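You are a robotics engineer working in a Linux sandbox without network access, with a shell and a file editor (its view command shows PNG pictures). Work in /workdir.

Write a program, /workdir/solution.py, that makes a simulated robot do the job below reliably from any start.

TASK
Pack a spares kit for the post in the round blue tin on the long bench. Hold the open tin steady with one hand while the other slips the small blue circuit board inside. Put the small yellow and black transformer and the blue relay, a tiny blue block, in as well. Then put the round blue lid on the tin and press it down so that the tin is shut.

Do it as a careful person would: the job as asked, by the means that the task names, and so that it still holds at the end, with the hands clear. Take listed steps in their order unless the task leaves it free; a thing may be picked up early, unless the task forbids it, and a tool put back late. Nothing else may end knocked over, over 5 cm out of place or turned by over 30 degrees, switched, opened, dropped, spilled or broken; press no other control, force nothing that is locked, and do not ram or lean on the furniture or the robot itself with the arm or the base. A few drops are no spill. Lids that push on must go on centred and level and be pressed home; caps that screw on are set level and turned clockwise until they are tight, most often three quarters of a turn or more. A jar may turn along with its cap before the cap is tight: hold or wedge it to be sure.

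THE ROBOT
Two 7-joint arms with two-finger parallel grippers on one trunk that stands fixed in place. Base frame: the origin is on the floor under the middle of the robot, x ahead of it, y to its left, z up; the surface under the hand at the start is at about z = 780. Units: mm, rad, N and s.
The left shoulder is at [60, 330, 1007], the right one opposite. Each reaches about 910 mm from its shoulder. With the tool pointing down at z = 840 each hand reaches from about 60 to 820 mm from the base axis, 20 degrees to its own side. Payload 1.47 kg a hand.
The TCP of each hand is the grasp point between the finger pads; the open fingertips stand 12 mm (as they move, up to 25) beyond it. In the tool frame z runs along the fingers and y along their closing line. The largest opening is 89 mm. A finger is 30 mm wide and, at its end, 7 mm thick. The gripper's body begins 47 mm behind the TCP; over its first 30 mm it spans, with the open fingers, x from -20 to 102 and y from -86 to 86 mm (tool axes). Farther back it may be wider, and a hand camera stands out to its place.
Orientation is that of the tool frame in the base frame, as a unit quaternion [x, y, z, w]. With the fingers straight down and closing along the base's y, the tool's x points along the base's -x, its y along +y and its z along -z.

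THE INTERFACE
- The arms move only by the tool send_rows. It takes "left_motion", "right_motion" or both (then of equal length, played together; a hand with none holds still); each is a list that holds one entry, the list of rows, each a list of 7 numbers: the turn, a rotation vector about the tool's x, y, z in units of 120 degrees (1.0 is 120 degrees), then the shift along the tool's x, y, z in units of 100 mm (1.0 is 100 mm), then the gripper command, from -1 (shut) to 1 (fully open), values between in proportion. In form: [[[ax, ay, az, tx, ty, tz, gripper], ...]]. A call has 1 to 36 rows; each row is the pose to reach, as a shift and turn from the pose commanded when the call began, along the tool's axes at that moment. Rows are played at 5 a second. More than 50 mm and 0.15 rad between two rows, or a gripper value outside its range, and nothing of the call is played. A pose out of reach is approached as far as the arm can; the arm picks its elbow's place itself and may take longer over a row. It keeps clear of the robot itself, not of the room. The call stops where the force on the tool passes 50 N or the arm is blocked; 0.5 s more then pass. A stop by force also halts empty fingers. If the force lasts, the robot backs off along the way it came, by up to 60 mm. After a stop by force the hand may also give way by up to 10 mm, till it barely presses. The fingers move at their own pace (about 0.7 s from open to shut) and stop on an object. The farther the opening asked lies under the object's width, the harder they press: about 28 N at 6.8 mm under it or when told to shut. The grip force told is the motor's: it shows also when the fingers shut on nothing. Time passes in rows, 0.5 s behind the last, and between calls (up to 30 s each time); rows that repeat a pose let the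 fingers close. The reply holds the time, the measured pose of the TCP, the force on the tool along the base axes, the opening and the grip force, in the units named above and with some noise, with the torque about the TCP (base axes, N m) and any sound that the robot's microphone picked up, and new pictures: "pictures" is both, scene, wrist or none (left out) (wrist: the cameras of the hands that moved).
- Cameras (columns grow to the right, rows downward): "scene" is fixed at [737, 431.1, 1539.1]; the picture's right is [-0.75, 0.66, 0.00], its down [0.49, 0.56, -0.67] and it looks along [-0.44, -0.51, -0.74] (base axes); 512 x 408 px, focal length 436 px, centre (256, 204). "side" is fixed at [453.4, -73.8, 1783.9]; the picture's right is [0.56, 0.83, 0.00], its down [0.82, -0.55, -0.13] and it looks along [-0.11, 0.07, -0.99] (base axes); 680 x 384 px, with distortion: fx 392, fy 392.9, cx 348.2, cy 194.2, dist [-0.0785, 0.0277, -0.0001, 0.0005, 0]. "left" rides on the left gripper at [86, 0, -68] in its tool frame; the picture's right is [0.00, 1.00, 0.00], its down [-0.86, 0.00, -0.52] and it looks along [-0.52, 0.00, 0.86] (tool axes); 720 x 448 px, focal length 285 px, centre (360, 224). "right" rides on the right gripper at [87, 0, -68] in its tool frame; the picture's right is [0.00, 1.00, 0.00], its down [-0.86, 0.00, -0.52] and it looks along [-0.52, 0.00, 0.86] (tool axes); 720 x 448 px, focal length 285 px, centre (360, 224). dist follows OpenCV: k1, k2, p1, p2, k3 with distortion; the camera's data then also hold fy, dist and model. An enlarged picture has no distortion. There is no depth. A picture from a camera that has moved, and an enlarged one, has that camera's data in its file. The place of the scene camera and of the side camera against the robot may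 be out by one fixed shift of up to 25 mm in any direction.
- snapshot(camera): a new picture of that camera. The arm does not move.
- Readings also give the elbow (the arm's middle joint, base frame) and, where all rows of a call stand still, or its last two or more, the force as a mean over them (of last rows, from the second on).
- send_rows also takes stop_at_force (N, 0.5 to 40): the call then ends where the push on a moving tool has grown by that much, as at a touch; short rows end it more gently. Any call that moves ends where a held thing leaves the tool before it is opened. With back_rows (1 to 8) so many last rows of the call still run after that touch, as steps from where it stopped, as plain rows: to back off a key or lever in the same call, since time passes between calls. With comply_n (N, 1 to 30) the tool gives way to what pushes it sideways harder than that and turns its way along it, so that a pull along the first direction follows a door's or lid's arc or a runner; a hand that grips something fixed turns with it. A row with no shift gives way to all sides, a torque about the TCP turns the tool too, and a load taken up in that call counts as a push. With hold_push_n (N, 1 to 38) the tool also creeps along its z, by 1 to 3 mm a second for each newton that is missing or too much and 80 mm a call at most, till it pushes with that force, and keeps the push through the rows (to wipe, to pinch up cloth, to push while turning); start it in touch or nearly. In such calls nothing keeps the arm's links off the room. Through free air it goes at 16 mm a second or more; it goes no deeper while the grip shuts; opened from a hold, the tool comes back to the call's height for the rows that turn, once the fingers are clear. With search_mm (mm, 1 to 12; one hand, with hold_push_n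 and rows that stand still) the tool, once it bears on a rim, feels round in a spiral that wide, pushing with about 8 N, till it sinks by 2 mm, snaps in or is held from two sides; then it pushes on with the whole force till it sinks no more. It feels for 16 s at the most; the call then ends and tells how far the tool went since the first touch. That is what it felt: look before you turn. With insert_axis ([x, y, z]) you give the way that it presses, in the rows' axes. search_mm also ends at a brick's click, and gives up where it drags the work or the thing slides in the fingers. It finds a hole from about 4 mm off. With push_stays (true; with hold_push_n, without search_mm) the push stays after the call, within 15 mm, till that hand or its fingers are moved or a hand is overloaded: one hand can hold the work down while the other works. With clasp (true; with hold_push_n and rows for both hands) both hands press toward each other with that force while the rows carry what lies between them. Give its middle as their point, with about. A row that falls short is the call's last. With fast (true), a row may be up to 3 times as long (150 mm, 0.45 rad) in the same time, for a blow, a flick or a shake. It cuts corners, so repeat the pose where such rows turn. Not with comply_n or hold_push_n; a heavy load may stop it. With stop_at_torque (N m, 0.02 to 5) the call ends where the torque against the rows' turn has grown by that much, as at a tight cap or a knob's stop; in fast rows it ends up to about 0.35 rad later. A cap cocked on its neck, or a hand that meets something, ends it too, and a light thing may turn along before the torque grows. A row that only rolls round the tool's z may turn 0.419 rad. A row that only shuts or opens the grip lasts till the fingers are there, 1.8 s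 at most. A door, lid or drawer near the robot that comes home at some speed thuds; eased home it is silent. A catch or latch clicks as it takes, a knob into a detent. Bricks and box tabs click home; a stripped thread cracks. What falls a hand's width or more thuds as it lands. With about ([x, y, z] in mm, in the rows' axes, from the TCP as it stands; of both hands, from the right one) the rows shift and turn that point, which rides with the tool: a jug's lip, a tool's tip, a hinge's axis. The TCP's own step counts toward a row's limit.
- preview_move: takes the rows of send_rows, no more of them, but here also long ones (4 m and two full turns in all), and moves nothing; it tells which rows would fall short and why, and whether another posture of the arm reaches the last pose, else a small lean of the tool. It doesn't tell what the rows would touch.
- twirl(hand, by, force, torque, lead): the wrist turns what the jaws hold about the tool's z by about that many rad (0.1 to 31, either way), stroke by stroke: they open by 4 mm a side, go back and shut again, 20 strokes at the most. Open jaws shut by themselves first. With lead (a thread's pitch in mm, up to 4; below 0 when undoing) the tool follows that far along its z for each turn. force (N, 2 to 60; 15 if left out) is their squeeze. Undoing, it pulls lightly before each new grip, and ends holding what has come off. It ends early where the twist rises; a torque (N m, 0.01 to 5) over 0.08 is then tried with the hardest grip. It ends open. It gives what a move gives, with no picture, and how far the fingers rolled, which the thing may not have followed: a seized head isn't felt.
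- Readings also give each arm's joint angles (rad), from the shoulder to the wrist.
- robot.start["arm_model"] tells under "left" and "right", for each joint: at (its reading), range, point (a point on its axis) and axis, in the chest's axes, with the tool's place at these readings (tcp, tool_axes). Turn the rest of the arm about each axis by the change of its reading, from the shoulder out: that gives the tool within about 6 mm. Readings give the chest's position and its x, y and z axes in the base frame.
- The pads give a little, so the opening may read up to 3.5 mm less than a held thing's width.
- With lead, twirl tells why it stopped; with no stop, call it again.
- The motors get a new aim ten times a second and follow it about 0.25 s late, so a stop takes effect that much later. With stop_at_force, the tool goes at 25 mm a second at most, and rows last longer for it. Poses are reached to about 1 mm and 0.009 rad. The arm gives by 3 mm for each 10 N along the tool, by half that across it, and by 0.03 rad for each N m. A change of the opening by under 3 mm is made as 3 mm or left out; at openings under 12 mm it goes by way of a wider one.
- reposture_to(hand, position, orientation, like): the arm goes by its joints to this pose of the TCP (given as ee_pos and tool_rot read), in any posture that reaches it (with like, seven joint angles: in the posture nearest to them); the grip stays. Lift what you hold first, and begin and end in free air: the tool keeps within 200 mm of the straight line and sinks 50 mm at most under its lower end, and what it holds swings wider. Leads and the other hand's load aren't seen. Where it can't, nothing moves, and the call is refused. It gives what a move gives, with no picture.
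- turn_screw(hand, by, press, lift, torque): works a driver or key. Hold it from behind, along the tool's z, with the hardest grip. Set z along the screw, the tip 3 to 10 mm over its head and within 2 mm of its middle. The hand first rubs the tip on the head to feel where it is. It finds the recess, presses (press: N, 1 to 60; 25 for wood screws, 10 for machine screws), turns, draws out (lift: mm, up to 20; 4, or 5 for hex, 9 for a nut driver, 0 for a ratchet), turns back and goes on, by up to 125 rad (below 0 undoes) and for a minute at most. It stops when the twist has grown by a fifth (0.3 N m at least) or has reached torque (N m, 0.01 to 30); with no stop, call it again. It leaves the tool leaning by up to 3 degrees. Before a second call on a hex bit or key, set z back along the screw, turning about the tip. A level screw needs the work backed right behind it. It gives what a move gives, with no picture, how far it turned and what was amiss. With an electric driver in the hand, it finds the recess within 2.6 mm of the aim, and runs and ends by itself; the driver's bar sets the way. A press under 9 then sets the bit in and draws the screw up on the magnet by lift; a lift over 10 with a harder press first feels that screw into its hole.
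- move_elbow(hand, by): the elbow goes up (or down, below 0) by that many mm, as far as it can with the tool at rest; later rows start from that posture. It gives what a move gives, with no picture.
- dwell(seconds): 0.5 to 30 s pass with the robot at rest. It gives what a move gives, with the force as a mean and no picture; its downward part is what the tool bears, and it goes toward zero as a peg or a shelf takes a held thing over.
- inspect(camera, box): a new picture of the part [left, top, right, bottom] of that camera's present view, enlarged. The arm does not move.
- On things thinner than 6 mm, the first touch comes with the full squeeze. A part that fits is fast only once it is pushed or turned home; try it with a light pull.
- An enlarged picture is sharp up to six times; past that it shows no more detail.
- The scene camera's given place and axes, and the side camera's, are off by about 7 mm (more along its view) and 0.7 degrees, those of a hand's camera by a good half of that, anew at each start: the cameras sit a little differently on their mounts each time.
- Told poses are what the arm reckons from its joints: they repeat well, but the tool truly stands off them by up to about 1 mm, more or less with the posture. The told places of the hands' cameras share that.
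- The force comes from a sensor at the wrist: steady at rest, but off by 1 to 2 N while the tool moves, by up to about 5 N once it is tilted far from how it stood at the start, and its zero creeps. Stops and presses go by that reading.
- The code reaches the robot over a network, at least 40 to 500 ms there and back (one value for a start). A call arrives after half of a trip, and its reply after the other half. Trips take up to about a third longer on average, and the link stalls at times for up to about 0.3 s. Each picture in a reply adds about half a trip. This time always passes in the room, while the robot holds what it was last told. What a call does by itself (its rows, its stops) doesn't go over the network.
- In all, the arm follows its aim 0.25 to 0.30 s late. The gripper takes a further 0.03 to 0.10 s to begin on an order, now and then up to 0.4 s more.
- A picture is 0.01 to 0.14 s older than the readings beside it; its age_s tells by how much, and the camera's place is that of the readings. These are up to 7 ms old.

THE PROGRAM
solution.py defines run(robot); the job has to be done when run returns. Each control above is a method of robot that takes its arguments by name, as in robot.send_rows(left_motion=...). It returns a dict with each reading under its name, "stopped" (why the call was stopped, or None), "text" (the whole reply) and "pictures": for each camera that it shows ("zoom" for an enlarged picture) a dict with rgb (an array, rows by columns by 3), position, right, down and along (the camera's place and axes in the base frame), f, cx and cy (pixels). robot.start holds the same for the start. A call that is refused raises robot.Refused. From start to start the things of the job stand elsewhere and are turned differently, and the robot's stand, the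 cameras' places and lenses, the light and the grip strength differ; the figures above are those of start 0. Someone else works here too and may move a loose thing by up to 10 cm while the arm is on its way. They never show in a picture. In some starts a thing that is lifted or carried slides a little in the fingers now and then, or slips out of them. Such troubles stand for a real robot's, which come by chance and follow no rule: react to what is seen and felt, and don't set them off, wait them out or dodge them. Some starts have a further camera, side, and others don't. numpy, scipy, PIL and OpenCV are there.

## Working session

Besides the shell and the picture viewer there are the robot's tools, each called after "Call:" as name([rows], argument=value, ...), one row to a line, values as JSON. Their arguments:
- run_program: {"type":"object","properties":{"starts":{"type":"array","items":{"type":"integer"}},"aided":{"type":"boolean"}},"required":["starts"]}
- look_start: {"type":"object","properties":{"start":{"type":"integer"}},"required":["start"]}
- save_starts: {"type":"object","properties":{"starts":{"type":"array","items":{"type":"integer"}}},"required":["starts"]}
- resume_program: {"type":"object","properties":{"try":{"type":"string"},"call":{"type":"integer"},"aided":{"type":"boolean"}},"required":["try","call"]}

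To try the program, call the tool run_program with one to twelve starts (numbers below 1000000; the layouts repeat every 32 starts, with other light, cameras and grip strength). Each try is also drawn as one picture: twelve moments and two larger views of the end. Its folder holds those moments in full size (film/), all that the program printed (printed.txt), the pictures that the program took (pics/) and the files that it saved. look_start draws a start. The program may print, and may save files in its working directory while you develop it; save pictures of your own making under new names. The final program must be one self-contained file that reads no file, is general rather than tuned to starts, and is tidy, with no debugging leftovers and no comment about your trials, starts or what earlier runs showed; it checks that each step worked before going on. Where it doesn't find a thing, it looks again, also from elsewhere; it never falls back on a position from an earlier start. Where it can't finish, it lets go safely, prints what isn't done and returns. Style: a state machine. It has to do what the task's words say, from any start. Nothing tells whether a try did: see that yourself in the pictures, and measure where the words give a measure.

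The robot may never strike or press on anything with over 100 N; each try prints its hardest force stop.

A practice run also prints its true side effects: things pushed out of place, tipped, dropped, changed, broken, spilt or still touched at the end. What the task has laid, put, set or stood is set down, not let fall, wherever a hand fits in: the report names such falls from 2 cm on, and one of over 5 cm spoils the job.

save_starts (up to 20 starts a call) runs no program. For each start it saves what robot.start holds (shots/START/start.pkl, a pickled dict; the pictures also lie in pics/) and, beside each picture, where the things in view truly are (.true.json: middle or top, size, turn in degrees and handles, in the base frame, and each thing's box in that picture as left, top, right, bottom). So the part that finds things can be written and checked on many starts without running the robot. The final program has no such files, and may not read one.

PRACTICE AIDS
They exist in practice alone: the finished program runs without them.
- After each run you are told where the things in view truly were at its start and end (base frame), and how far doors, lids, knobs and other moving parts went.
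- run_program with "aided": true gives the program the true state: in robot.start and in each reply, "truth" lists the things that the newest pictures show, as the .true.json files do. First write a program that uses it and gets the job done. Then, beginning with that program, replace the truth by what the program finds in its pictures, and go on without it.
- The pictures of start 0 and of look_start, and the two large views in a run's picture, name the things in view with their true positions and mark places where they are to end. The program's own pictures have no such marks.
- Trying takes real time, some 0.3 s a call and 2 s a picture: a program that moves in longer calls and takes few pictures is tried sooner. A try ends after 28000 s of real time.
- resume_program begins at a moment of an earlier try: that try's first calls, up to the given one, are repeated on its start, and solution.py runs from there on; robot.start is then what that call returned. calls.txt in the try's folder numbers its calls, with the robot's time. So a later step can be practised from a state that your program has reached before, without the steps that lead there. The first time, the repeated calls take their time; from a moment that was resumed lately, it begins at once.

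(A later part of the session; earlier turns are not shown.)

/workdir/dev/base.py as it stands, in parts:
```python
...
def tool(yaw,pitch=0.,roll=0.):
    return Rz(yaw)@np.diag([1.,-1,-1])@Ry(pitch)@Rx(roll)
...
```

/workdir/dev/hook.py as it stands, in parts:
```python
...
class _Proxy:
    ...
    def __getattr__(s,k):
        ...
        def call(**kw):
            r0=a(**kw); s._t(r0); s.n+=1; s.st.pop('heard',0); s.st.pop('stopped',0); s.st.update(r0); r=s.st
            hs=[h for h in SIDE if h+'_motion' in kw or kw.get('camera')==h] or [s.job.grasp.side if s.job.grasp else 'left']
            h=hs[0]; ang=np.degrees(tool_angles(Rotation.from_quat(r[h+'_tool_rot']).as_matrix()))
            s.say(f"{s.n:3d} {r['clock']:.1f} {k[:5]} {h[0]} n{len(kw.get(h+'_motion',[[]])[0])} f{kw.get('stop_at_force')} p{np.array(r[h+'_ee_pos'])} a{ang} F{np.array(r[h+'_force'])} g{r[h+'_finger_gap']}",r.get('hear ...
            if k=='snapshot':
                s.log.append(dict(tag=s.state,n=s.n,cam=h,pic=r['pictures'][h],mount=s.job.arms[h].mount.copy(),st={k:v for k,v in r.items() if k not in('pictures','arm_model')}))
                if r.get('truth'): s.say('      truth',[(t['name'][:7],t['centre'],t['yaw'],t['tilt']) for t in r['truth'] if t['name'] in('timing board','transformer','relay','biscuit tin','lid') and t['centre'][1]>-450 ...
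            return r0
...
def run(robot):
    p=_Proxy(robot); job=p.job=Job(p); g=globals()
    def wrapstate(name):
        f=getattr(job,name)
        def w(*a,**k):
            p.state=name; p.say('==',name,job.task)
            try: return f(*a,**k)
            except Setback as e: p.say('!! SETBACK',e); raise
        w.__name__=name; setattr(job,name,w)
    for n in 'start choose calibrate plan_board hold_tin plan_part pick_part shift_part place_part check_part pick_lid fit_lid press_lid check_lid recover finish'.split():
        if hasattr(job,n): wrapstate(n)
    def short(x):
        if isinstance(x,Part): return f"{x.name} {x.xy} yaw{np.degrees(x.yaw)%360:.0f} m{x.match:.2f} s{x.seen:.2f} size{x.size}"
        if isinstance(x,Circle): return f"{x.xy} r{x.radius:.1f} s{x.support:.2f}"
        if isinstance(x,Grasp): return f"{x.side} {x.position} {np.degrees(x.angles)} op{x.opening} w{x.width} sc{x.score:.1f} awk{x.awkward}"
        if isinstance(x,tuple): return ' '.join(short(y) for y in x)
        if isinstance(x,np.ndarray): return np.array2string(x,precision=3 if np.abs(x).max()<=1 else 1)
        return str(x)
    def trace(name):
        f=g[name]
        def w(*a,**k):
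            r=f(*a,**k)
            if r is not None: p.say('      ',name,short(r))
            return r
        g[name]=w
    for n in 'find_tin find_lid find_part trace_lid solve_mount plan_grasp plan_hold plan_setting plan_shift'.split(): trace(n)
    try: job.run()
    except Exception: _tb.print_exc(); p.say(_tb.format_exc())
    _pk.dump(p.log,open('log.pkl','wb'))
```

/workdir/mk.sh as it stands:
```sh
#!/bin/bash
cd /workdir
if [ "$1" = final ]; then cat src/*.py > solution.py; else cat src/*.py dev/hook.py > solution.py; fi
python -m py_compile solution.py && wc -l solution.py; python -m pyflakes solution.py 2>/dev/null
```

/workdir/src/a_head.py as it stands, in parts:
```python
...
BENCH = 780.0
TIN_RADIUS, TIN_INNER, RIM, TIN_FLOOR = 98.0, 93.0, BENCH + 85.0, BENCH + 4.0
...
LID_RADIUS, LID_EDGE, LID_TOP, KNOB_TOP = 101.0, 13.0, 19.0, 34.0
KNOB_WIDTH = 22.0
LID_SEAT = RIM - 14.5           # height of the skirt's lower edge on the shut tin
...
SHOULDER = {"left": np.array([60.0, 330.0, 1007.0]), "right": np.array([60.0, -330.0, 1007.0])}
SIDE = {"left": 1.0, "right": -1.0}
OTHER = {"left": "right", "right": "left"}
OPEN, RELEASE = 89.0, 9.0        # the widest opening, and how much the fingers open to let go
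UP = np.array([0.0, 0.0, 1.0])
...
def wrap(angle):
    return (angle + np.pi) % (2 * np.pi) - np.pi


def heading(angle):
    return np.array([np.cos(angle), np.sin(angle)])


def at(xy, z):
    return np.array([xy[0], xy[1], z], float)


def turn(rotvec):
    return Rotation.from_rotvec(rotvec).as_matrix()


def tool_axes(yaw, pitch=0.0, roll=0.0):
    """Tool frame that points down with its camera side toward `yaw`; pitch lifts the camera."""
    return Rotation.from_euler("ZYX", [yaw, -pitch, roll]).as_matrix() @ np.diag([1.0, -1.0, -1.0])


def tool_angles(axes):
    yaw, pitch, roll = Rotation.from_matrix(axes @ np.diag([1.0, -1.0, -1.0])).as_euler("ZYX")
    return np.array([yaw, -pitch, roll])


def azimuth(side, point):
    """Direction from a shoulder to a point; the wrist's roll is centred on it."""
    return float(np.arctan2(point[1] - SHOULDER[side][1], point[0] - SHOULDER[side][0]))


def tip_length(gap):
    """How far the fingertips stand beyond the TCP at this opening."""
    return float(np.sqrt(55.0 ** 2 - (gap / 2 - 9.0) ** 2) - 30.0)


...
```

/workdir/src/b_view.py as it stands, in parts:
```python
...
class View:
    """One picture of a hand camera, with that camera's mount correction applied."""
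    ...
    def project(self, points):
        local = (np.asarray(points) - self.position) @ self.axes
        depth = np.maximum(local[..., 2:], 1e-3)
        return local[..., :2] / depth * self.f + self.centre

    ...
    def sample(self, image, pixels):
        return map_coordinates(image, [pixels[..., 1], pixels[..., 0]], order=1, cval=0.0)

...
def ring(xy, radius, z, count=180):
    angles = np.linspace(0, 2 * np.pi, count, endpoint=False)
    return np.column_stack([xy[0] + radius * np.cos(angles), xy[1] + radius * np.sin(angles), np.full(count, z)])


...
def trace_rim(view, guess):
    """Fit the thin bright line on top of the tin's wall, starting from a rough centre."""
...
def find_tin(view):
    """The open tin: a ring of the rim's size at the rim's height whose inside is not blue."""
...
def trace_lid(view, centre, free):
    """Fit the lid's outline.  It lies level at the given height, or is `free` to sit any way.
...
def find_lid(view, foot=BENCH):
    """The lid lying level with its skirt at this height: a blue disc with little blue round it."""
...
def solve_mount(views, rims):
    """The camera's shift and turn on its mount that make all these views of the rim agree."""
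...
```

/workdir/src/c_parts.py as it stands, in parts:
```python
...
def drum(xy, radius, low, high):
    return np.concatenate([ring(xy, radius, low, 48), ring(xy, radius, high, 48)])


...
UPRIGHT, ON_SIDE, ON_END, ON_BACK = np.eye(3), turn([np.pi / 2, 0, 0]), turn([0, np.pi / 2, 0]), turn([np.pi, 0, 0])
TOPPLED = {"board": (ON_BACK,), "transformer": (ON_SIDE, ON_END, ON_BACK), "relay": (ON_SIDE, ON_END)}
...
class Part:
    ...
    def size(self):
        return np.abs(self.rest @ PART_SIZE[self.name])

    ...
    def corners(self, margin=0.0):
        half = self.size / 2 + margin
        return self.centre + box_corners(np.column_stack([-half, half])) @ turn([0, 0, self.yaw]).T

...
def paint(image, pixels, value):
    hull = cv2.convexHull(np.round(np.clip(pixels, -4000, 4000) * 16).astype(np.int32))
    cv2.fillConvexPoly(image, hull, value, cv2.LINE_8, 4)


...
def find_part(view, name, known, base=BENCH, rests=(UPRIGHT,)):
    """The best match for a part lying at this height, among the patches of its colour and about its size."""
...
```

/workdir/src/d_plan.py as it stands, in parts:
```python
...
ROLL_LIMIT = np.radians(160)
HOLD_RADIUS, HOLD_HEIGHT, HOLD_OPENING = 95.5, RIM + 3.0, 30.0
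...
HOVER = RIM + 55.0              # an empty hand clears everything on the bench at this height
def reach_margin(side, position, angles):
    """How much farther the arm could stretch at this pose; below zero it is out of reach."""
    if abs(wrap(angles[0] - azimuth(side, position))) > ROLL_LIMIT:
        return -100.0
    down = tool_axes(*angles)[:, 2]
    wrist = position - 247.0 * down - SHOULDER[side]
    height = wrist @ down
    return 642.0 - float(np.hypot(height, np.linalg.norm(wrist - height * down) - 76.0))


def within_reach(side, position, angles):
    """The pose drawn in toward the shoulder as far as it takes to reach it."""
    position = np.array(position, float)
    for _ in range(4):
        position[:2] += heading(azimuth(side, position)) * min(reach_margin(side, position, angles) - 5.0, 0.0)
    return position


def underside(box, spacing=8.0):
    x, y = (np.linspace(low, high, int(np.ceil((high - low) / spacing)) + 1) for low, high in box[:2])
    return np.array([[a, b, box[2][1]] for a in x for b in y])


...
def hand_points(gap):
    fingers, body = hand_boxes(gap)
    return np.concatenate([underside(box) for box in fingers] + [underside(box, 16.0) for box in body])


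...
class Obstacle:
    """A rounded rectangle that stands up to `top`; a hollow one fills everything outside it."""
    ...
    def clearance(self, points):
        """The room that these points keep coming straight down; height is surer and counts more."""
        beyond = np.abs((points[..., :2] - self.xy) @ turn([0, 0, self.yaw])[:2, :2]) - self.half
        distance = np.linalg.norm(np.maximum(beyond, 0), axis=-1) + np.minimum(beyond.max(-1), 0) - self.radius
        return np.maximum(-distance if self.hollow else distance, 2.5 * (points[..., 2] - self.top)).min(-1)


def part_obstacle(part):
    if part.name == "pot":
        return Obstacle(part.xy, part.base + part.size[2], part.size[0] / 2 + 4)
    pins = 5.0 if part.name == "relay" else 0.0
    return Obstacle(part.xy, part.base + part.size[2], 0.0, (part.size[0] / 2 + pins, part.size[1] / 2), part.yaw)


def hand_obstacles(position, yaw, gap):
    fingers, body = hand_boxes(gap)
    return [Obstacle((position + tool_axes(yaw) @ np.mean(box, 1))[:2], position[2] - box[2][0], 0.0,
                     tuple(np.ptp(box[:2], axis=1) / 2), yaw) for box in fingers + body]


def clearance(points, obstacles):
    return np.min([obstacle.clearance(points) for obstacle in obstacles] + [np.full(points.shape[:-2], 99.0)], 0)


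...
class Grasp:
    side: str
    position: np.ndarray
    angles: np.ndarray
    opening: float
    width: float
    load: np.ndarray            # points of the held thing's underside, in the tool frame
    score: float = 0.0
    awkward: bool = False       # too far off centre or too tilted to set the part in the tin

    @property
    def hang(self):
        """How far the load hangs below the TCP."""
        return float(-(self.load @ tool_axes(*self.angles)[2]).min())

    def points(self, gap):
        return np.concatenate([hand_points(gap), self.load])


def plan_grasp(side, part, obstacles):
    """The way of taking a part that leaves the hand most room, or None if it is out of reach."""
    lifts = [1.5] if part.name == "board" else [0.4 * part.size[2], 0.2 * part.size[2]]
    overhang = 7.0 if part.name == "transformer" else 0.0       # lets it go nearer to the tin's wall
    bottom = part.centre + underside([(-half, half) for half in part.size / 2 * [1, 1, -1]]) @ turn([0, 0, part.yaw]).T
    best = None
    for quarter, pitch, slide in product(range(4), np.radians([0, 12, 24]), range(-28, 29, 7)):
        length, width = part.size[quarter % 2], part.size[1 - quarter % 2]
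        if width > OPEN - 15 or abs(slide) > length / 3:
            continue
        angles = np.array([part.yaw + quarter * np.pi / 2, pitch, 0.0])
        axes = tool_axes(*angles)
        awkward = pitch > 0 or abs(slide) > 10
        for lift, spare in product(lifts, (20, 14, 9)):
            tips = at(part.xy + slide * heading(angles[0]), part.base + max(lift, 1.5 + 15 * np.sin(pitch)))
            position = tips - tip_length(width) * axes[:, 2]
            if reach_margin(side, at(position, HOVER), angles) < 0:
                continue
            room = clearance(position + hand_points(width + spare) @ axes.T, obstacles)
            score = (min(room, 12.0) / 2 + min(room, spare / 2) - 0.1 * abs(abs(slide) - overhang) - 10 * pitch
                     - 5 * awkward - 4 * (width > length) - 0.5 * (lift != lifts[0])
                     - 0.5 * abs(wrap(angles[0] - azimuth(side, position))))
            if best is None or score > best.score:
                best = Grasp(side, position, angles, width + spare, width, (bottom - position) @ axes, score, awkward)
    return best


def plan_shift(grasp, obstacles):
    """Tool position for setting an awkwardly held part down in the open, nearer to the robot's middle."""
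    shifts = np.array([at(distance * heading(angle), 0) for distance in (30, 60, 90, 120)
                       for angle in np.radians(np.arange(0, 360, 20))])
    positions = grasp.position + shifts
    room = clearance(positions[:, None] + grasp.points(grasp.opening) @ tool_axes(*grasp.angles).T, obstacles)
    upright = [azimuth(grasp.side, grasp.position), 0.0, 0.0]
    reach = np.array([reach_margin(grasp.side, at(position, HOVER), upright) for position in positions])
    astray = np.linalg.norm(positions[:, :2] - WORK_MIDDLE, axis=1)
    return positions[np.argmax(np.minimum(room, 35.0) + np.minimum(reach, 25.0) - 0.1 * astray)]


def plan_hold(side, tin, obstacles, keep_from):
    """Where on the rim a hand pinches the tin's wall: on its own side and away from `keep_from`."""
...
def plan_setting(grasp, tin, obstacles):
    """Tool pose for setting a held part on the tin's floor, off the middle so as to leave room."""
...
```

```bash
cd /workdir && cp -r src dev/src_v1 && cat > src/e_arm.py <<'E'


# --------------------------------------------------------------------- motion

class Setback(Exception):
    """A step didn't work; the message says how."""


class Arm:
    """One arm with its hand and camera.  A pose is a position followed by the angles of `tool_axes`."""

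    def __init__(self, robot, side):
        self.robot, self.side = robot, side
        self.mount = np.zeros(6)
        self.held = None                # the grasp with which it carries something
        self.snapped = False            # whether the lid was last heard to snap on rather than pop off
        self._read(robot.start)
        self.aim = np.append(self.position, self.angles)    # the commanded pose, from which rows count
        self.opening = self.gap

    def _read(self, reply):
        self.position = np.array(reply[f"{self.side}_ee_pos"], float)
        self.axes = Rotation.from_quat(reply[f"{self.side}_tool_rot"]).as_matrix()
        self.force = np.array(reply[f"{self.side}_force"], float)
        self.gap = float(reply[f"{self.side}_finger_gap"])
        self.angles = tool_angles(self.axes)
        wrist = azimuth(self.side, self.position) + SIDE[self.side] * reply[f"{self.side}_joint angles"][6]
        self.angles[0] = wrist + wrap(self.angles[0] - wrist)
        for sound in re.findall(r"snap|pop", str(reply.get("heard", ""))):
            self.snapped = sound == "snap"
        return reply

    def look(self):
        picture = self.robot.snapshot(camera=self.side)["pictures"][self.side]
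        return View(picture, self.mount, self.position, self.axes, self.gap)

    def rest(self):
        """Stand still for a moment; returns the upward force on the tool."""
        self._read(self.robot.dwell(seconds=0.5))
        return self.force[2]

    def play(self, poses, touch=None, loaded=False):
        """Run through poses.  Returns whether a force of `touch` ended that early.

        The commanded pose is not told, so it is reckoned along, and drawn toward
        the measured one unless the arm is `loaded` and gives.
        """
        for first in range(0, len(poses), 20):
            batch, frame = poses[first:first + 20], tool_axes(*self.aim[3:])
            rows = [[*Rotation.from_matrix(frame.T @ tool_axes(*pose[3:])).as_rotvec() / np.radians(120),
                     *(pose[:3] - self.aim[:3]) @ frame / 100, np.clip(2 * self.opening / OPEN - 1, -1, 1)]
                    for pose in batch]
            request = {f"{self.side}_motion": [np.array(rows).tolist()], **({"stop_at_force": touch} if touch else {})}
            stopped = self._read(self.robot.send_rows(**request))["stopped"]
            miss = np.append(self.position - batch[-1][:3], wrap(self.angles - batch[-1][3:]))
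            kept = 0.0 if stopped else 1.0 if loaded else 0.7 * (np.linalg.norm(miss[:3]) < 2.5)
            self.aim = np.append(self.position, self.angles) - kept * miss
            if self.held and self.gap < self.held.width / 2:
                raise Setback("it slipped out of the fingers")
            if stopped and "left the tool" in stopped:
                return self.move(poses[-1][:3], poses[-1][3:], 10.0, touch)
            if stopped and touch:
                return True
            if stopped:
                raise Setback(f"the {self.side} arm was stopped: {stopped}")
        return False

    def move(self, position, angles=None, pace=40.0, touch=None):
        """Go in a straight line, `pace` mm a row.  Returns whether a touch ended the move."""
        goal = np.append(position, self.aim[3:] if angles is None else angles)
        if angles is not None:
            ahead = azimuth(self.side, position)
            goal[3] = ahead + wrap(goal[3] - ahead)
        way = goal - self.aim
        count = int(max(np.linalg.norm(way[:3]) / pace, np.abs(way[3:]).sum() / 0.13)) + 1
        touched = self.play(np.linspace(self.aim, goal, count + 1)[1:], touch)
        if not touched and np.linalg.norm(position - self.position) > 12:
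            raise Setback(f"the {self.side} arm fell short")
        return touched

    def nudge(self, up):
        """Move the commanded pose up or down while the hand may be bearing on something."""
        self.play(np.linspace(self.aim, self.aim + [0, 0, up, 0, 0, 0], int(abs(up) / 2) + 2)[1:], loaded=True)

    def rise(self, height):
        if self.aim[2] < height - 3:
            self.move(at(self.aim, height), pace=20.0)

    def travel(self, position, angles, opening=None):
        """Go to a pose above the things on the bench, first rising clear of them."""
        self.rise(self.safe_height)
        if opening is not None:
            self.opening = opening
        self.move(position, angles, 30.0 if self.held else 40.0)
        if np.linalg.norm(position - self.position) > 2.5:
            self.move(position, angles)

    @property
    def safe_height(self):
        return HOVER + (self.held.hang - 15.0 if self.held else 0.0)

    def lower(self, position, angles, touch=4.0):
        """Come straight down, ready to stop at a touch.  Returns whether there was one."""
        return self.move(position, angles, 5.0, touch)

    def feel_down(self, expected, angles, touch=3.0):
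        """Come down gently on what should be met at the expected position; returns how much higher it was."""
        if not self.lower(expected + 8 * UP, angles):
            self.move(expected - 7 * UP, angles, 1.2, touch)
        return self.position[2] - expected[2]

    def set_fingers(self, opening):
        self.opening = opening
        self.play([self.aim] * 3, loaded=True)

    def let_go(self):
        self.held = None
        self.set_fingers(min(self.gap + RELEASE, OPEN))

    def park(self):
        place = np.array([260.0, 500.0 * SIDE[self.side], 1080.0])
        if np.linalg.norm(place - self.position) > 10:
            self.travel(place, [0.0, 0.0, 0.0], OPEN)
E
python - <<'E'
import re
p='/workdir/src/d_plan.py'; s=open(p).read()
s=s.replace('''    score: float = 0.0
    awkward: bool = False       # too far off centre or too tilted to set the part in the tin
''','''    score: float = 0.0
    room: float = 0.0           # least clearance of the open hand on its way down
    awkward: bool = False       # too far off centre or too tilted to set the part in the tin
''')
s=s.replace('''    def points(self, gap):
''','''    @property
    def reach_gain(self):
        """How much farther down the fingertips reach once they have closed on the thing."""
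        return tip_length(self.width) - tip_length(self.opening)

    def resembles(self, other):
        return (self.side == other.side and np.linalg.norm(self.position - other.position) < 6
                and np.abs(wrap(self.angles - other.angles)).max() < 0.15)

    def points(self, gap):
''')
a=s.index('def plan_grasp'); b=s.index('def plan_shift')
s=s[:a]+'''def plan_grasp(side, part, obstacles, failed=()):
    """The way of taking a part that leaves the hand most room and hasn't failed; None if it is out of reach."""
    thin = part.name == "board"                                 # its edge is taken right down on the bench
    lifts = [0.0] if thin else [0.4 * part.size[2], 0.2 * part.size[2]]
    overhang = 7.0 if part.name == "transformer" else 0.0       # lets it go nearer to the tin's wall
    bottom = part.centre + underside([(-half, half) for half in part.size / 2 * [1, 1, -1]]) @ turn([0, 0, part.yaw]).T
    options = []
    for quarter, pitch, slide in product(range(4), np.radians([0, 12, 24]), range(-35, 36, 7)):
        length, width = part.size[quarter % 2], part.size[1 - quarter % 2]
        if width > OPEN - 15 or abs(slide) > 0.36 * length:
            continue
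        angles = np.array([part.yaw + quarter * np.pi / 2, pitch, 0.0])
        axes = tool_axes(*angles)
        for lift, spare in product(lifts, (20, 14, 9)):
            tips = at(part.xy + slide * heading(angles[0]), part.base + max(lift, 15 * np.sin(pitch) + 2 * (not thin)))
            position = tips - tip_length(width) * axes[:, 2]
            if reach_margin(side, at(position, HOVER), angles) < 0:
                continue
            grasp = Grasp(side, position, angles, width + spare, width, (bottom - position) @ axes,
                          awkward=pitch > 0 or abs(slide) > 10)
            lowest = position - thin * grasp.reach_gain * UP
            grasp.room = float(clearance(lowest + hand_points(grasp.opening) @ axes.T, obstacles))
            grasp.score = (min(grasp.room, 12.0) / 2 + min(grasp.room, spare / 2) - 0.1 * abs(abs(slide) - overhang)
                           - 10 * pitch - 5 * grasp.awkward - 4 * (width > length) - 0.5 * (lift != lifts[0])
                           - 0.5 * abs(wrap(angles[0] - azimuth(side, position)))
                           - 4 * sum(map(grasp.resembles, failed)))
            options.append(grasp)
    return max(options, key=lambda grasp: grasp.score, default=None)


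'''+s[b:]
open(p,'w').write(s)
E
cat > src/f_job.py <<'E'


# -------------------------------------------------------------- state machine

PACKING_ORDER = ("board", "transformer", "relay")
GOOD_MATCH = {"board": 0.41, "transformer": 0.53, "relay": 0.56, "pot": 0.55}
# Places to look from (x, y to the arm's own side, z) and the camera's side in degrees.
OUTLOOKS = [((420, 150, 1120), 180), ((580, 100, 1080), 0), ((480, 280, 1060), -90), ((600, 220, 1000), 90),
            ((330, 60, 1080), 0), ((560, 0, 1000), -100)]
LOOK_HEIGHT = RIM + 105.0       # from here a camera sees the tin's whole rim and floor
HOOK_TILT, HOOK_LEAD, HOOK_DEPTH, HOOK_PULL = np.radians(6), 7.0, 6.0, 5.0
FIRM_PRESS, HARDEST_PRESS = 15.0, 45.0
MOST_SETBACKS = 14


class Job:
    """Each state is a method that does one step, checks it and returns the next state."""

    def __init__(self, robot):
        self.robot = robot
        self.arms = {side: Arm(robot, side) for side in SIDE}
        self.calibrated = set()
        self.tin = self.lid = None      # their middles
        self.lid_foot = BENCH
        self.loose = {}                 # parts on the bench and the pot, by name
        self.packed = {}                # parts in the tin, placed relative to its middle
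        self.tumbled = set()            # parts that may lie on another side
        self.failed = []                # grasps that didn't work
        self.task = None                # name of what is being moved
        self.grasp = self.hold = None
        self.shut = False
        self.setbacks = 0

    def run(self):
        state = self.start
        while state:
            try:
                state = state()
            except (Setback, self.robot.Refused) as trouble:
                self.setbacks += 1
                print(f"{state.__name__} ({self.task}): {trouble}")
                if state == self.finish and self.setbacks > MOST_SETBACKS + 2:
                    break
                state = self.recover if self.setbacks <= MOST_SETBACKS else self.finish
        self.report()

    def report(self):
        undone = [f"the {name} is not in the tin" for name in PACKING_ORDER if name not in self.packed]
        undone += [] if self.shut else ["the tin is not shut"]
        print("Not done: " + "; ".join(undone) + "." if undone else "The kit is packed and the tin is shut.")

    # ---- what is known about the bench

    @property
    def due(self):
        return next((name for name in PACKING_ORDER if name not in self.packed), "lid")

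    def rests(self, name):
        return (UPRIGHT,) + (TOPPLED[name] if name in self.tumbled else ())

    def bench_pixels(self, view):
        known = view.clear.copy()
        if self.tin is not None:
            paint(known, view.project(drum(self.tin, TIN_RADIUS + 3, BENCH, RIM + 2)), 0.0)
        if self.lid is not None:
            paint(known, view.project(drum(self.lid, LID_RADIUS + 3, self.lid_foot, self.lid_foot + 16)), 0.0)
        return known

    def observe(self, view):
        """Bring up to date whatever a view shows; returns the names of what was seen."""
        seen = set()
        tin, lid = None if self.hold else find_tin(view), find_lid(view)
        if tin:
            self.tin = tin.xy
            seen.add("tin")
        if lid:
            self.lid = lid.xy
            seen.add("lid")
        known = self.bench_pixels(view)
        for name in ("pot",) + tuple(name for name in PACKING_ORDER if name not in self.packed):
            old, new = self.loose.get(name), find_part(view, name, known, BENCH, self.rests(name))
            if new and new.match > GOOD_MATCH[name]:
                gone = old and np.all(view.sample(known, view.project(old.corners())) > 0.5)
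                if not old or gone or new.match > old.match or np.linalg.norm(new.xy - old.xy) < 25:
                    self.loose[name] = new
                    seen.add(name)
                paint(known, view.project(new.corners(1.0)), 0.0)
        return seen

    def search(self, *names):
        """Look from one place after another until these things have been seen."""
        missing = set(names)
        for (place, yaw), side in product(OUTLOOKS, SIDE):
            arm = self.arms[side]
            self.make_room(arm)
            ahead = azimuth(side, [place[0], place[1] * SIDE[side]])
            angles = [ahead + np.clip(wrap(np.radians(yaw) * SIDE[side] - ahead), -ROLL_LIMIT, ROLL_LIMIT) * 0.99, 0, 0]
            arm.travel(within_reach(side, np.multiply(place, [1, SIDE[side], 1]), angles), angles, OPEN)
            missing -= self.observe(arm.look())
            if not missing:
                return
            self.tumbled |= missing & set(PACKING_ORDER)
        raise Setback("could not find the " + " and the ".join(sorted(missing)))

    def obstacles(self, without=None):
        things = [part_obstacle(part) for name, part in self.loose.items() if name != without]
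        if without != "tin":
            things.append(Obstacle(self.tin, RIM, TIN_RADIUS))
        if without != "lid" and self.lid is not None:
            things += [Obstacle(self.lid, self.lid_foot + LID_TOP, LID_RADIUS),
                       Obstacle(self.lid, self.lid_foot + KNOB_TOP, KNOB_WIDTH / 2)]
        return things

    def holder_obstacles(self):
        return hand_obstacles(self.hold.position, self.hold.angles[0], self.hold.width) if self.hold else []

    def make_room(self, arm):
        """Park the other hand, unless it is holding the tin."""
        if not self.hold:
            self.arms[OTHER[arm.side]].park()

    def look_at_tin(self, arm, swing=0.0, height=LOOK_HEIGHT):
        """Look into the tin from above, following it if it has been moved.  Returns the view and the rim."""
        for attempt in range(3):
            angles = [azimuth(arm.side, self.tin) + (swing if attempt < 2 else swing / 2 + 1.0), 0.0, 0.0]
            arm.travel(within_reach(arm.side, at(self.tin, height + 40 * (attempt == 2)), angles), angles)
            view = arm.look()
            rim = find_tin(view)
            if rim:
                moved, self.tin = np.linalg.norm(rim.xy - self.tin), rim.xy
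                if moved < 30 or attempt == 2:
                    return view, rim
        self.tin = None
        raise Setback("the tin is not where it was")

    def contents(self, view, names, carried=None):
        """Which of these parts the view shows inside the tin."""
        known = np.zeros_like(view.clear)
        paint(known, view.project(ring(self.tin, TIN_INNER, RIM)), 1.0)
        known *= view.clear
        if carried is not None:
            paint(known, view.project(carried), 0.0)
        found = {}
        for name in names:
            part = find_part(view, name, known, TIN_FLOOR, (UPRIGHT,) + TOPPLED[name])
            if part and part.match > 0.8 * GOOD_MATCH[name] and np.linalg.norm(part.xy - self.tin) < TIN_INNER:
                found[name] = replace(part, xy=part.xy - self.tin)
                paint(known, view.project(part.corners()), 0.0)
        return found

    # ---- getting ready

    def start(self):
        for arm in self.arms.values():
            self.observe(arm.look())
        return self.choose

    def choose(self):
        """Go on with the first thing that isn't done."""
        if self.tin is None:
            self.search("tin")
        if len(self.calibrated) < 2:
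            return self.calibrate
        self.task = self.due
        if self.task == "lid":
            return self.pick_lid
        if self.task not in self.loose:
            self.search(self.task)
        return self.plan_part

    def calibrate(self):
        """Find how a camera sits on its mount from views of the rim, and test that on one more."""
        arm = self.arms[next(side for side in SIDE if side not in self.calibrated)]
        self.task = f"{arm.side} camera"
        self.make_room(arm)
        arm.opening = OPEN
        sense = np.sign(wrap(arm.angles[0] - azimuth(arm.side, arm.position))) or 1.0
        views, rims = zip(*[self.look_at_tin(arm, sense * np.radians(swing), RIM + height)
                            for swing, height in ((110, 135), (0, 135), (-110, 135), (-55, 65))])
        mount, middle, scatter = solve_mount(views, rims)
        if scatter > 0.7:
            raise Setback("the views of the tin disagree")
        arm.mount = mount
        if np.linalg.norm(self.look_at_tin(arm)[1].xy - middle) > 2.5:
            raise Setback("the tin moved while it was measured")
        self.calibrated.add(arm.side)
        arm.travel(within_reach(arm.side, [540, 120 * SIDE[arm.side], 1080], [0, 0, 0]), [0, 0, 0])
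        self.observe(arm.look())
        return self.choose

    # ---- the parts

    def best_grasp(self, name):
        """Which hand takes a part and how, with room for the other to hold the tin if it is the board."""
        part, options = self.loose[name], []
        for side in SIDE:
            obstacles = self.obstacles(name)
            merit = 0.3 * min(reach_margin(side, at(self.tin, HOVER + 20), [azimuth(side, self.tin), 0, 0]), 0.0)
            if name == "board":
                hold = plan_hold(OTHER[side], self.tin, self.obstacles("tin"), part.xy)
                if not hold:
                    continue
                obstacles += hand_obstacles(hold.position, hold.angles[0], hold.width)
                line = np.linspace(SHOULDER[side][:2], part.xy, 40)
                merit += 0.05 * min(np.linalg.norm(line - hold.position[:2], axis=1).min(), 220.0)
            grasp = plan_grasp(side, part, obstacles, self.failed)
            if grasp:
                options.append((merit + grasp.score + 0.003 * reach_margin(side, grasp.position, grasp.angles), grasp))
        return max(options, key=lambda option: option[0])[1] if options else None

    def plan_part(self):
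        """Choose the grasp; where another part hems this one in, that one is moved aside first."""
        self.grasp = self.best_grasp(self.task)
        if not self.grasp:
            del self.loose[self.task]
            raise Setback("it is out of reach")
        if self.grasp.room < 2.0:
            for name in set(self.loose) & set(PACKING_ORDER) - {self.task}:
                near = part_obstacle(self.loose[name]).clearance(self.loose[self.task].corners()) < 40
                grasp = near and self.best_grasp(name)
                if grasp and grasp.room > self.grasp.room + 1.0:
                    self.task, self.grasp = name, grasp
                    break
        return self.hold_tin if self.task == "board" and not self.grasp.awkward else self.pick_part

    def hold_tin(self):
        """Pinch the tin's wall with the free hand, and see where that has drawn the tin."""
        arm = self.arms[OTHER[self.grasp.side]]
        self.make_room(arm)
        self.observe(self.look_at_tin(arm)[0])
        hold = plan_hold(arm.side, self.tin, self.obstacles("tin"), self.loose["board"].xy)
        if not hold:
            raise Setback("the tin is out of reach")
        arm.travel(at(hold.position, HOVER), hold.angles, hold.opening)
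        if arm.lower(hold.position, hold.angles):
            raise Setback("a finger met something above the rim")
        arm.set_fingers(0.0)
        self.hold = hold
        self.check_hold()
        return self.pick_part

    def check_hold(self):
        holder = self.arms[self.hold.side]
        holder.rest()
        rim = trace_rim(holder.look(), self.tin)
        if not 1.0 < holder.gap < 9.0:
            raise Setback("the tin's wall is not between the fingers")

    def pick_part(self):
        arm, name = self.arms[self.grasp.side], self.task
        self.make_room(arm)
        for _ in range(4):
            grasp = self.grasp
            arm.travel(at(grasp.position, HOVER), grasp.angles, OPEN)
            if name not in self.observe(arm.look()):
                del self.loose[name]
                raise Setback("it is not where it was seen")
            self.grasp = plan_grasp(arm.side, self.loose[name], self.obstacles(name) + self.holder_obstacles(),
                                    self.failed)
            if not self.grasp:
                raise Setback("it is out of this hand's reach")
            if np.linalg.norm(self.grasp.position - grasp.position) < 20:
                break
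        grasp = self.grasp
        arm.travel(at(grasp.position, HOVER), grasp.angles, grasp.opening)
        self.take(arm, grasp, name == "board")
        del self.loose[name]
        ready = name == self.due and not grasp.awkward and (self.hold or name != "board")
        return self.place_part if ready else self.shift_part

    def take(self, arm, grasp, from_bench=False):
        """Come down on a grasp, close and lift.  For a thin edge the fingertips first feel for the bench."""
        self.failed.append(grasp)
        if from_bench:
            blocked = arm.feel_down(grasp.position - grasp.reach_gain * UP, grasp.angles) > 4
        else:
            blocked = arm.lower(grasp.position, grasp.angles) and arm.position[2] > grasp.position[2] + 3
        if blocked:
            raise Setback("a finger met something on the way down")
        if from_bench:
            arm.nudge(grasp.reach_gain - 0.8)
        arm.set_fingers(max(grasp.width - 11, 0.0))
        if not grasp.width - 6 < arm.gap < grasp.width + 7:
            arm.set_fingers(grasp.opening)
            raise Setback("the fingers did not close on it")
        self.failed.pop()
        arm.held, arm.opening = grasp, 0.0

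    def shift_part(self):
        """Set the part down in the open, where it is easy to take."""
        arm = self.arms[self.grasp.side]
        self.grasp.position = plan_shift(self.grasp, self.obstacles() + self.holder_obstacles())
        self.put_back(arm)
        self.observe(arm.look())
        self.release_tin()
        return self.choose

    def place_part(self):
        arm, grasp = self.arms[self.grasp.side], self.grasp
        arm.rise(arm.safe_height)
        if self.hold:
            self.check_hold()
        else:
            view, _ = self.look_at_tin(arm)
            carried = arm.position + np.concatenate([grasp.load * 1.2, grasp.load * [1.3, 1.3, -0.3]]) @ arm.axes.T
            self.packed.update(self.contents(view, list(self.packed), carried))
        inside = [part_obstacle(replace(part, xy=part.xy + self.tin)) for part in self.packed.values()]
        position, angles = plan_setting(grasp, self.tin, inside + self.holder_obstacles())
        if position is None:
            raise Setback("the tin is out of this hand's reach")
        above = at(position, arm.safe_height)
        if self.hold:
            away = at(0.8 * (self.tin - self.hold.position[:2]), 0)
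            arm.travel(within_reach(arm.side, above + away, angles), angles)
            arm.look()
        arm.travel(above, angles)
        if arm.feel_down(position, angles) > 18:
            raise Setback("it met something above the tin's floor")
        arm.let_go()
        arm.rise(HOVER + 10)
        if self.hold:
            arm.move(within_reach(arm.side, arm.position + away, angles))
            self.release_tin()
        return self.check_part

    def release_tin(self):
        if self.hold:
            holder, self.hold = self.arms[self.hold.side], None
            holder.set_fingers(HOLD_OPENING)
            holder.park()

    def check_part(self):
        arm = self.arms[self.grasp.side]
        arm.opening = OPEN
        for swing in (0.0, 1.6, -1.6):
            view, _ = self.look_at_tin(arm, swing)
            self.packed.update(self.contents(view, [*self.packed, self.task]))
            if self.task in self.packed:
                return self.choose
        raise Setback("it does not show in the tin")

    # ---- the lid

    def pick_lid(self):
        if self.lid is None:
            self.search("lid")

        def least_reach(side):
            return min(reach_margin(side, at(xy, HOVER + 30), [azimuth(side, xy), 0, 0]) for xy in (self.lid, self.tin))

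        arm = self.arms[max(SIDE, key=least_reach)]
        self.make_room(arm)
        arm.opening = OPEN
        self.look_at_tin(arm)
        for _ in range(3):
            angles = np.array([azimuth(arm.side, self.tin), 0.0, 0.0])
            arm.travel(within_reach(arm.side, at(self.lid, HOVER + 20), angles), angles)
            lid, before = find_lid(arm.look()), self.lid
            self.lid = lid and lid.xy
            if not lid:
                raise Setback("it is not where it was seen")
            if np.linalg.norm(lid.xy - before) < 25:
                break
        position = at(self.lid, self.lid_foot + LID_TOP + 3.0 + tip_length(KNOB_WIDTH))
        load = (ring(self.lid, LID_RADIUS, self.lid_foot, 24) - position) @ tool_axes(*angles)
        self.grasp = Grasp(arm.side, position, angles, 50.0, KNOB_WIDTH, load)
        arm.travel(at(position, HOVER), angles, self.grasp.opening)
        self.take(arm, self.grasp)
        self.lid = None
        return self.fit_lid

    def lid_in_hand(self, arm):
        """The middle of the held lid's lower edge and its axis, in the tool frame."""
        middle = arm.held.load.mean(0)
        traced = trace_lid(arm.look(), arm.position + arm.axes @ middle, True)
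        if not traced or traced[2] < 0.15:
            return middle, np.array([0.0, 0.0, -1.0])
        return (traced[0] - arm.position) @ arm.axes, traced[1] @ arm.axes

    def fit_lid(self):
        """Hook the tilted lid's low edge over the wall, draw it against the wall, level it and lower it."""
        arm, angles = self.arms[self.grasp.side], self.grasp.angles
        arm.travel(at(self.tin, arm.safe_height), angles)
        middle, axis = self.lid_in_hand(arm)
        level = Rotation.align_vectors([UP], [tool_axes(*angles) @ axis])[0].as_matrix() @ tool_axes(*angles)
        low_side = at(heading(angles[0] - np.pi / 2), 0)

        def pose(lead, height, tilt):
            tilted = turn(np.cross(UP, low_side) * tilt)
            low_point = at(self.tin, RIM + height) + (lead + LID_RADIUS) * low_side
            return np.append(low_point - tilted @ (LID_RADIUS * low_side + level @ middle), tool_angles(tilted @ level))

        def sweep(start, end, count):
            return [pose(*values) for values in np.linspace(start, end, count + 1)[1:]]

        poised, dipped = (HOOK_LEAD, 14.0, HOOK_TILT), (HOOK_LEAD, -HOOK_DEPTH, HOOK_TILT)
        hooked, levelled = (-HOOK_PULL, -HOOK_DEPTH, HOOK_TILT), (-HOOK_PULL, -HOOK_DEPTH, 0.0)
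        eased = (1.5 - HOOK_PULL, -HOOK_DEPTH - 2, 0.0)
        seated = pose(eased[0], LID_SEAT - RIM, 0.0)
        touched = (arm.lower(*np.split(pose(*poised), 2)) or arm.play(sweep(poised, dipped, 8), 4.0)
                   or arm.play(sweep(dipped, hooked, 6), 10.0)
                   or arm.play(sweep(hooked, levelled, 7) + [pose(*eased)], 10.0))
        if not touched:
            arm.move(seated[:3] - 5 * UP, seated[3:], 1.0, 4.0)
        if abs(arm.position[2] - seated[2]) > 4:
            raise Setback("it did not go over the rim")
        self.lid, self.lid_foot = (arm.position + arm.axes @ middle)[:2], LID_SEAT
        self.tin = self.lid
        arm.held = None
        arm.set_fingers(45.0)
        return self.press_lid

    def press_lid(self):
        """Press on the knob with shut fingertips, harder and harder until the lid snaps home."""
        arm, angles = self.arms[self.grasp.side], self.grasp.angles
        knob = at(self.lid, LID_SEAT + KNOB_TOP + tip_length(0.0))
        arm.rise(knob[2] + 14)
        arm.set_fingers(0.0)
        unloaded = arm.rest()
        if abs(arm.feel_down(knob, angles)) > 5:
            raise Setback("the knob is not at the height of a seated lid")
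        touch = arm.aim[2]
        for _ in range(12):
            missing = (FIRM_PRESS if arm.snapped else HARDEST_PRESS) - (arm.rest() - unloaded)
            if missing < 1.5:
                break
            arm.nudge(-0.3 * min(missing, 12.0))
        arm.nudge(touch + 5 - arm.aim[2])
        return self.check_lid

    def check_lid(self):
        arm = self.arms[self.grasp.side]
        arm.travel(at(self.lid, LOOK_HEIGHT + 30), self.grasp.angles, OPEN)
        traced = trace_lid(arm.look(), at(self.lid, LID_SEAT), True)
        if not arm.snapped:
            raise Setback("it did not snap home")
        self.shut = True
        return self.finish

    # ---- setbacks and the end

    def put_back(self, arm):
        """Set down on the bench what a hand carries, where it was taken from."""
        grasp = arm.held
        arm.travel(at(grasp.position, arm.safe_height), grasp.angles)
        arm.feel_down(grasp.position, grasp.angles)
        arm.let_go()
        arm.rise(HOVER)

    def free_hands(self):
        for arm in self.arms.values():
            if self.hold and arm.side == self.hold.side:
                continue
            if arm.held and arm.gap > arm.held.width / 2:
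                self.put_back(arm)
            arm.held = None
            arm.park()
        self.release_tin()

    def recover(self):
        """Let go of everything and see afresh where things are."""
        self.free_hands()
        self.search("tin")
        if self.task in PACKING_ORDER and self.task not in self.packed:
            self.tumbled.add(self.task)
            arm = self.arms["right" if self.tin[1] < 0 else "left"]
            self.make_room(arm)
            view, _ = self.look_at_tin(arm)
            self.packed.update(self.contents(view, [*self.packed, self.task]))
        return self.choose

    def finish(self):
        self.free_hands()
        return None


def run(robot):
    Job(robot).run()
E
sed -i "s/'find_tin find_lid find_part trace_lid/'trace_rim find_lid find_part trace_lid/; s/sc{x.score:.1f} awk/sc{x.score:.1f} room{x.room:.1f} awk/" dev/hook.py
sed -i 's/^MOST_SETBACKS = 14/MOST_SETBACKS = 5/' src/f_job.py
./mk.sh
```

```text
1303 solution.py
```

Call:
run_program(starts=[1,3,4,5,6,7], aided=true)

```text
start 1: the program ran to its end; ended at 255 s after 133 calls; force stops 0; side effects: none; picture: runs/016_start1/film.png
truly, at the start (base frame, mm): timing board middle [617.0, 31.0, 786.0], turned 169.0 degrees; biscuit tin middle [335.0, -46.0, 822.0], turned 106.0 degrees; transformer middle [640.0, 122.0, 795.0], turned 173.0 degrees; relay middle [539.0, -128.0, 790.0], turned 33.0 degrees; yellow pot middle [400.0, -240.0, 830.0], turned 180.0 degrees; lid middle [400.0, 250.0, 797.0], turned 180.0 degrees
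truly, at the end (base frame, mm): timing board middle [347.0, -18.0, 790.0], turned -104.0 degrees; biscuit tin middle [344.0, -46.0, 822.0], turned 102.0 degrees; transformer middle [332.0, -97.0, 799.0], turned -104.0 degrees; relay middle [395.0, -58.0, 794.0], turned -15.0 degrees; timing board middle [430.0, -710.0, 806.0], turned -85.0 degrees; yellow pot middle [400.0, -240.0, 830.0], turned 180.0 degrees; power board middle [540.0, -530.0, 813.0], turned -87.0 degrees
The kit is packed and the tin is shut.

start 3: the program ran to its end; ended at 273 s after 136 calls; force stops 0; side effects: none; picture: runs/016_start3/film.png
truly, at the start (base frame, mm): timing board middle [539.0, -86.0, 786.0], turned -28.0 degrees; biscuit tin middle [302.0, -85.0, 822.0], turned 114.0 degrees; transformer middle [517.0, 124.0, 795.0], turned 93.0 degrees; relay middle [596.0, -188.0, 790.0], turned 107.0 degrees; yellow pot middle [350.0, -290.0, 830.0], turned 180.0 degrees; lid middle [350.0, 200.0, 797.0], turned 180.0 degrees
truly, at the end (base frame, mm): timing board middle [316.0, -58.0, 790.0], turned 71.0 degrees; biscuit tin middle [301.0, -85.0, 822.0], turned 118.0 degrees; transformer middle [283.0, -131.0, 799.0], turned -110.0 degrees; relay middle [251.0, -73.0, 794.0], turned 166.0 degrees; yellow pot middle [350.0, -290.0, 830.0], turned 180.0 degrees; power board middle [490.0, -580.0, 813.0], turned -87.0 degrees; timing board middle [380.0, -760.0, 806.0], turned -85.0 degrees
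The kit is packed and the tin is shut.

start 4: the program ran to its end; ended at 252 s after 134 calls; force stops 0; side effects: none; picture: runs/016_start4/film.png
truly, at the start (base frame, mm): timing board middle [522.0, -58.0, 786.0], turned -56.0 degrees; biscuit tin middle [333.0, -97.0, 822.0], turned 3.0 degrees; transformer middle [617.0, -37.0, 795.0], turned 106.0 degrees; relay middle [596.0, -163.0, 790.0], turned 149.0 degrees; lid middle [400.0, 150.0, 797.0], turned 180.0 degrees; yellow pot middle [400.0, -340.0, 830.0], turned 180.0 degrees
truly, at the end (base frame, mm): timing board middle [345.0, -73.0, 790.0], turned 73.0 degrees; biscuit tin middle [337.0, -100.0, 822.0], turned 3.0 degrees; transformer middle [320.0, -150.0, 799.0], turned -108.0 degrees; relay middle [286.0, -83.0, 794.0], turned 160.0 degrees; yellow pot middle [400.0, -340.0, 830.0], turned 180.0 degrees; power board middle [540.0, -630.0, 813.0], turned -87.0 degrees
The kit is packed and the tin is shut.

start 5: the program ran to its end; ended at 299 s after 163 calls; force stops 0; side effects: none; picture: runs/016_start5/film.png
truly, at the start (base frame, mm): timing board middle [635.0, 102.0, 786.0], turned 168.0 degrees; biscuit tin middle [350.0, -111.0, 822.0], turned 112.0 degrees; transformer middle [542.0, 64.0, 795.0], turned 70.0 degrees; relay middle [530.0, -196.0, 790.0], turned -79.0 degrees; yellow pot middle [400.0, -290.0, 830.0], turned 180.0 degrees; lid middle [400.0, 200.0, 797.0], turned 180.0 degrees
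truly, at the end (base frame, mm): timing board middle [354.0, -84.0, 790.0], turned -107.0 degrees; biscuit tin middle [343.0, -112.0, 822.0], turned 119.0 degrees; transformer middle [323.0, -159.0, 799.0], turned 67.0 degrees; relay middle [288.0, -109.0, 794.0], turned 178.0 degrees; yellow pot middle [400.0, -290.0, 830.0], turned 180.0 degrees; power board middle [540.0, -580.0, 813.0], turned -87.0 degrees; timing board middle [430.0, -760.0, 806.0], turned -85.0 degrees
place_part (board): it slipped out of the fingers
The kit is packed and the tin is shut.

start 6: the program ran to its end; ended at 334 s after 160 calls; force stops 0; side effects: none; picture: runs/016_start6/film.png
truly, at the start (base frame, mm): timing board middle [560.0, -98.0, 786.0], turned 148.0 degrees; biscuit tin middle [339.0, -166.0, 822.0], turned 9.0 degrees; transformer middle [636.0, 28.0, 795.0], turned 73.0 degrees; relay middle [481.0, -182.0, 790.0], turned 120.0 degrees; lid middle [400.0, 150.0, 797.0], turned -180.0 degrees; yellow pot middle [400.0, -340.0, 830.0], turned -180.0 degrees
truly, at the end (base frame, mm): timing board middle [351.0, -139.0, 790.0], turned -112.0 degrees; biscuit tin middle [340.0, -168.0, 822.0], turned 10.0 degrees; transformer middle [324.0, -213.0, 799.0], turned 70.0 degrees; relay middle [294.0, -158.0, 794.0], turned 80.0 degrees; yellow pot middle [400.0, -340.0, 830.0], turned -180.0 degrees; lid middle [339.0, -169.0, 869.0], turned 180.0 degrees; power board middle [540.0, -630.0, 813.0], turned -87.0 degrees
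pick_part (board): a finger met something on the way down
The kit is packed and the tin is shut.

start 7: the program ran to its end; ended at 270 s after 135 calls; force stops 0; side effects: none; picture: runs/016_start7/film.png
truly, at the start (base frame, mm): timing board middle [625.0, -47.0, 786.0], turned -174.0 degrees; biscuit tin middle [403.0, -30.0, 822.0], turned -141.0 degrees; transformer middle [686.0, 96.0, 795.0], turned -2.0 degrees; relay middle [648.0, 17.0, 790.0], turned -30.0 degrees; yellow pot middle [450.0, -240.0, 830.0], turned 180.0 degrees; lid middle [450.0, 250.0, 797.0], turned 180.0 degrees
truly, at the end (base frame, mm): timing board middle [414.0, -60.0, 790.0], turned 78.0 degrees; biscuit tin middle [407.0, -28.0, 822.0], turned -141.0 degrees; transformer middle [362.0, -15.0, 799.0], turned -16.0 degrees; relay middle [413.0, 17.0, 794.0], turned -96.0 degrees; yellow pot middle [450.0, -240.0, 830.0], turned 180.0 degrees; power board middle [590.0, -530.0, 813.0], turned -87.0 degrees
place_part (board): it slipped out of the fingers
The kit is packed and the tin is shut.
```

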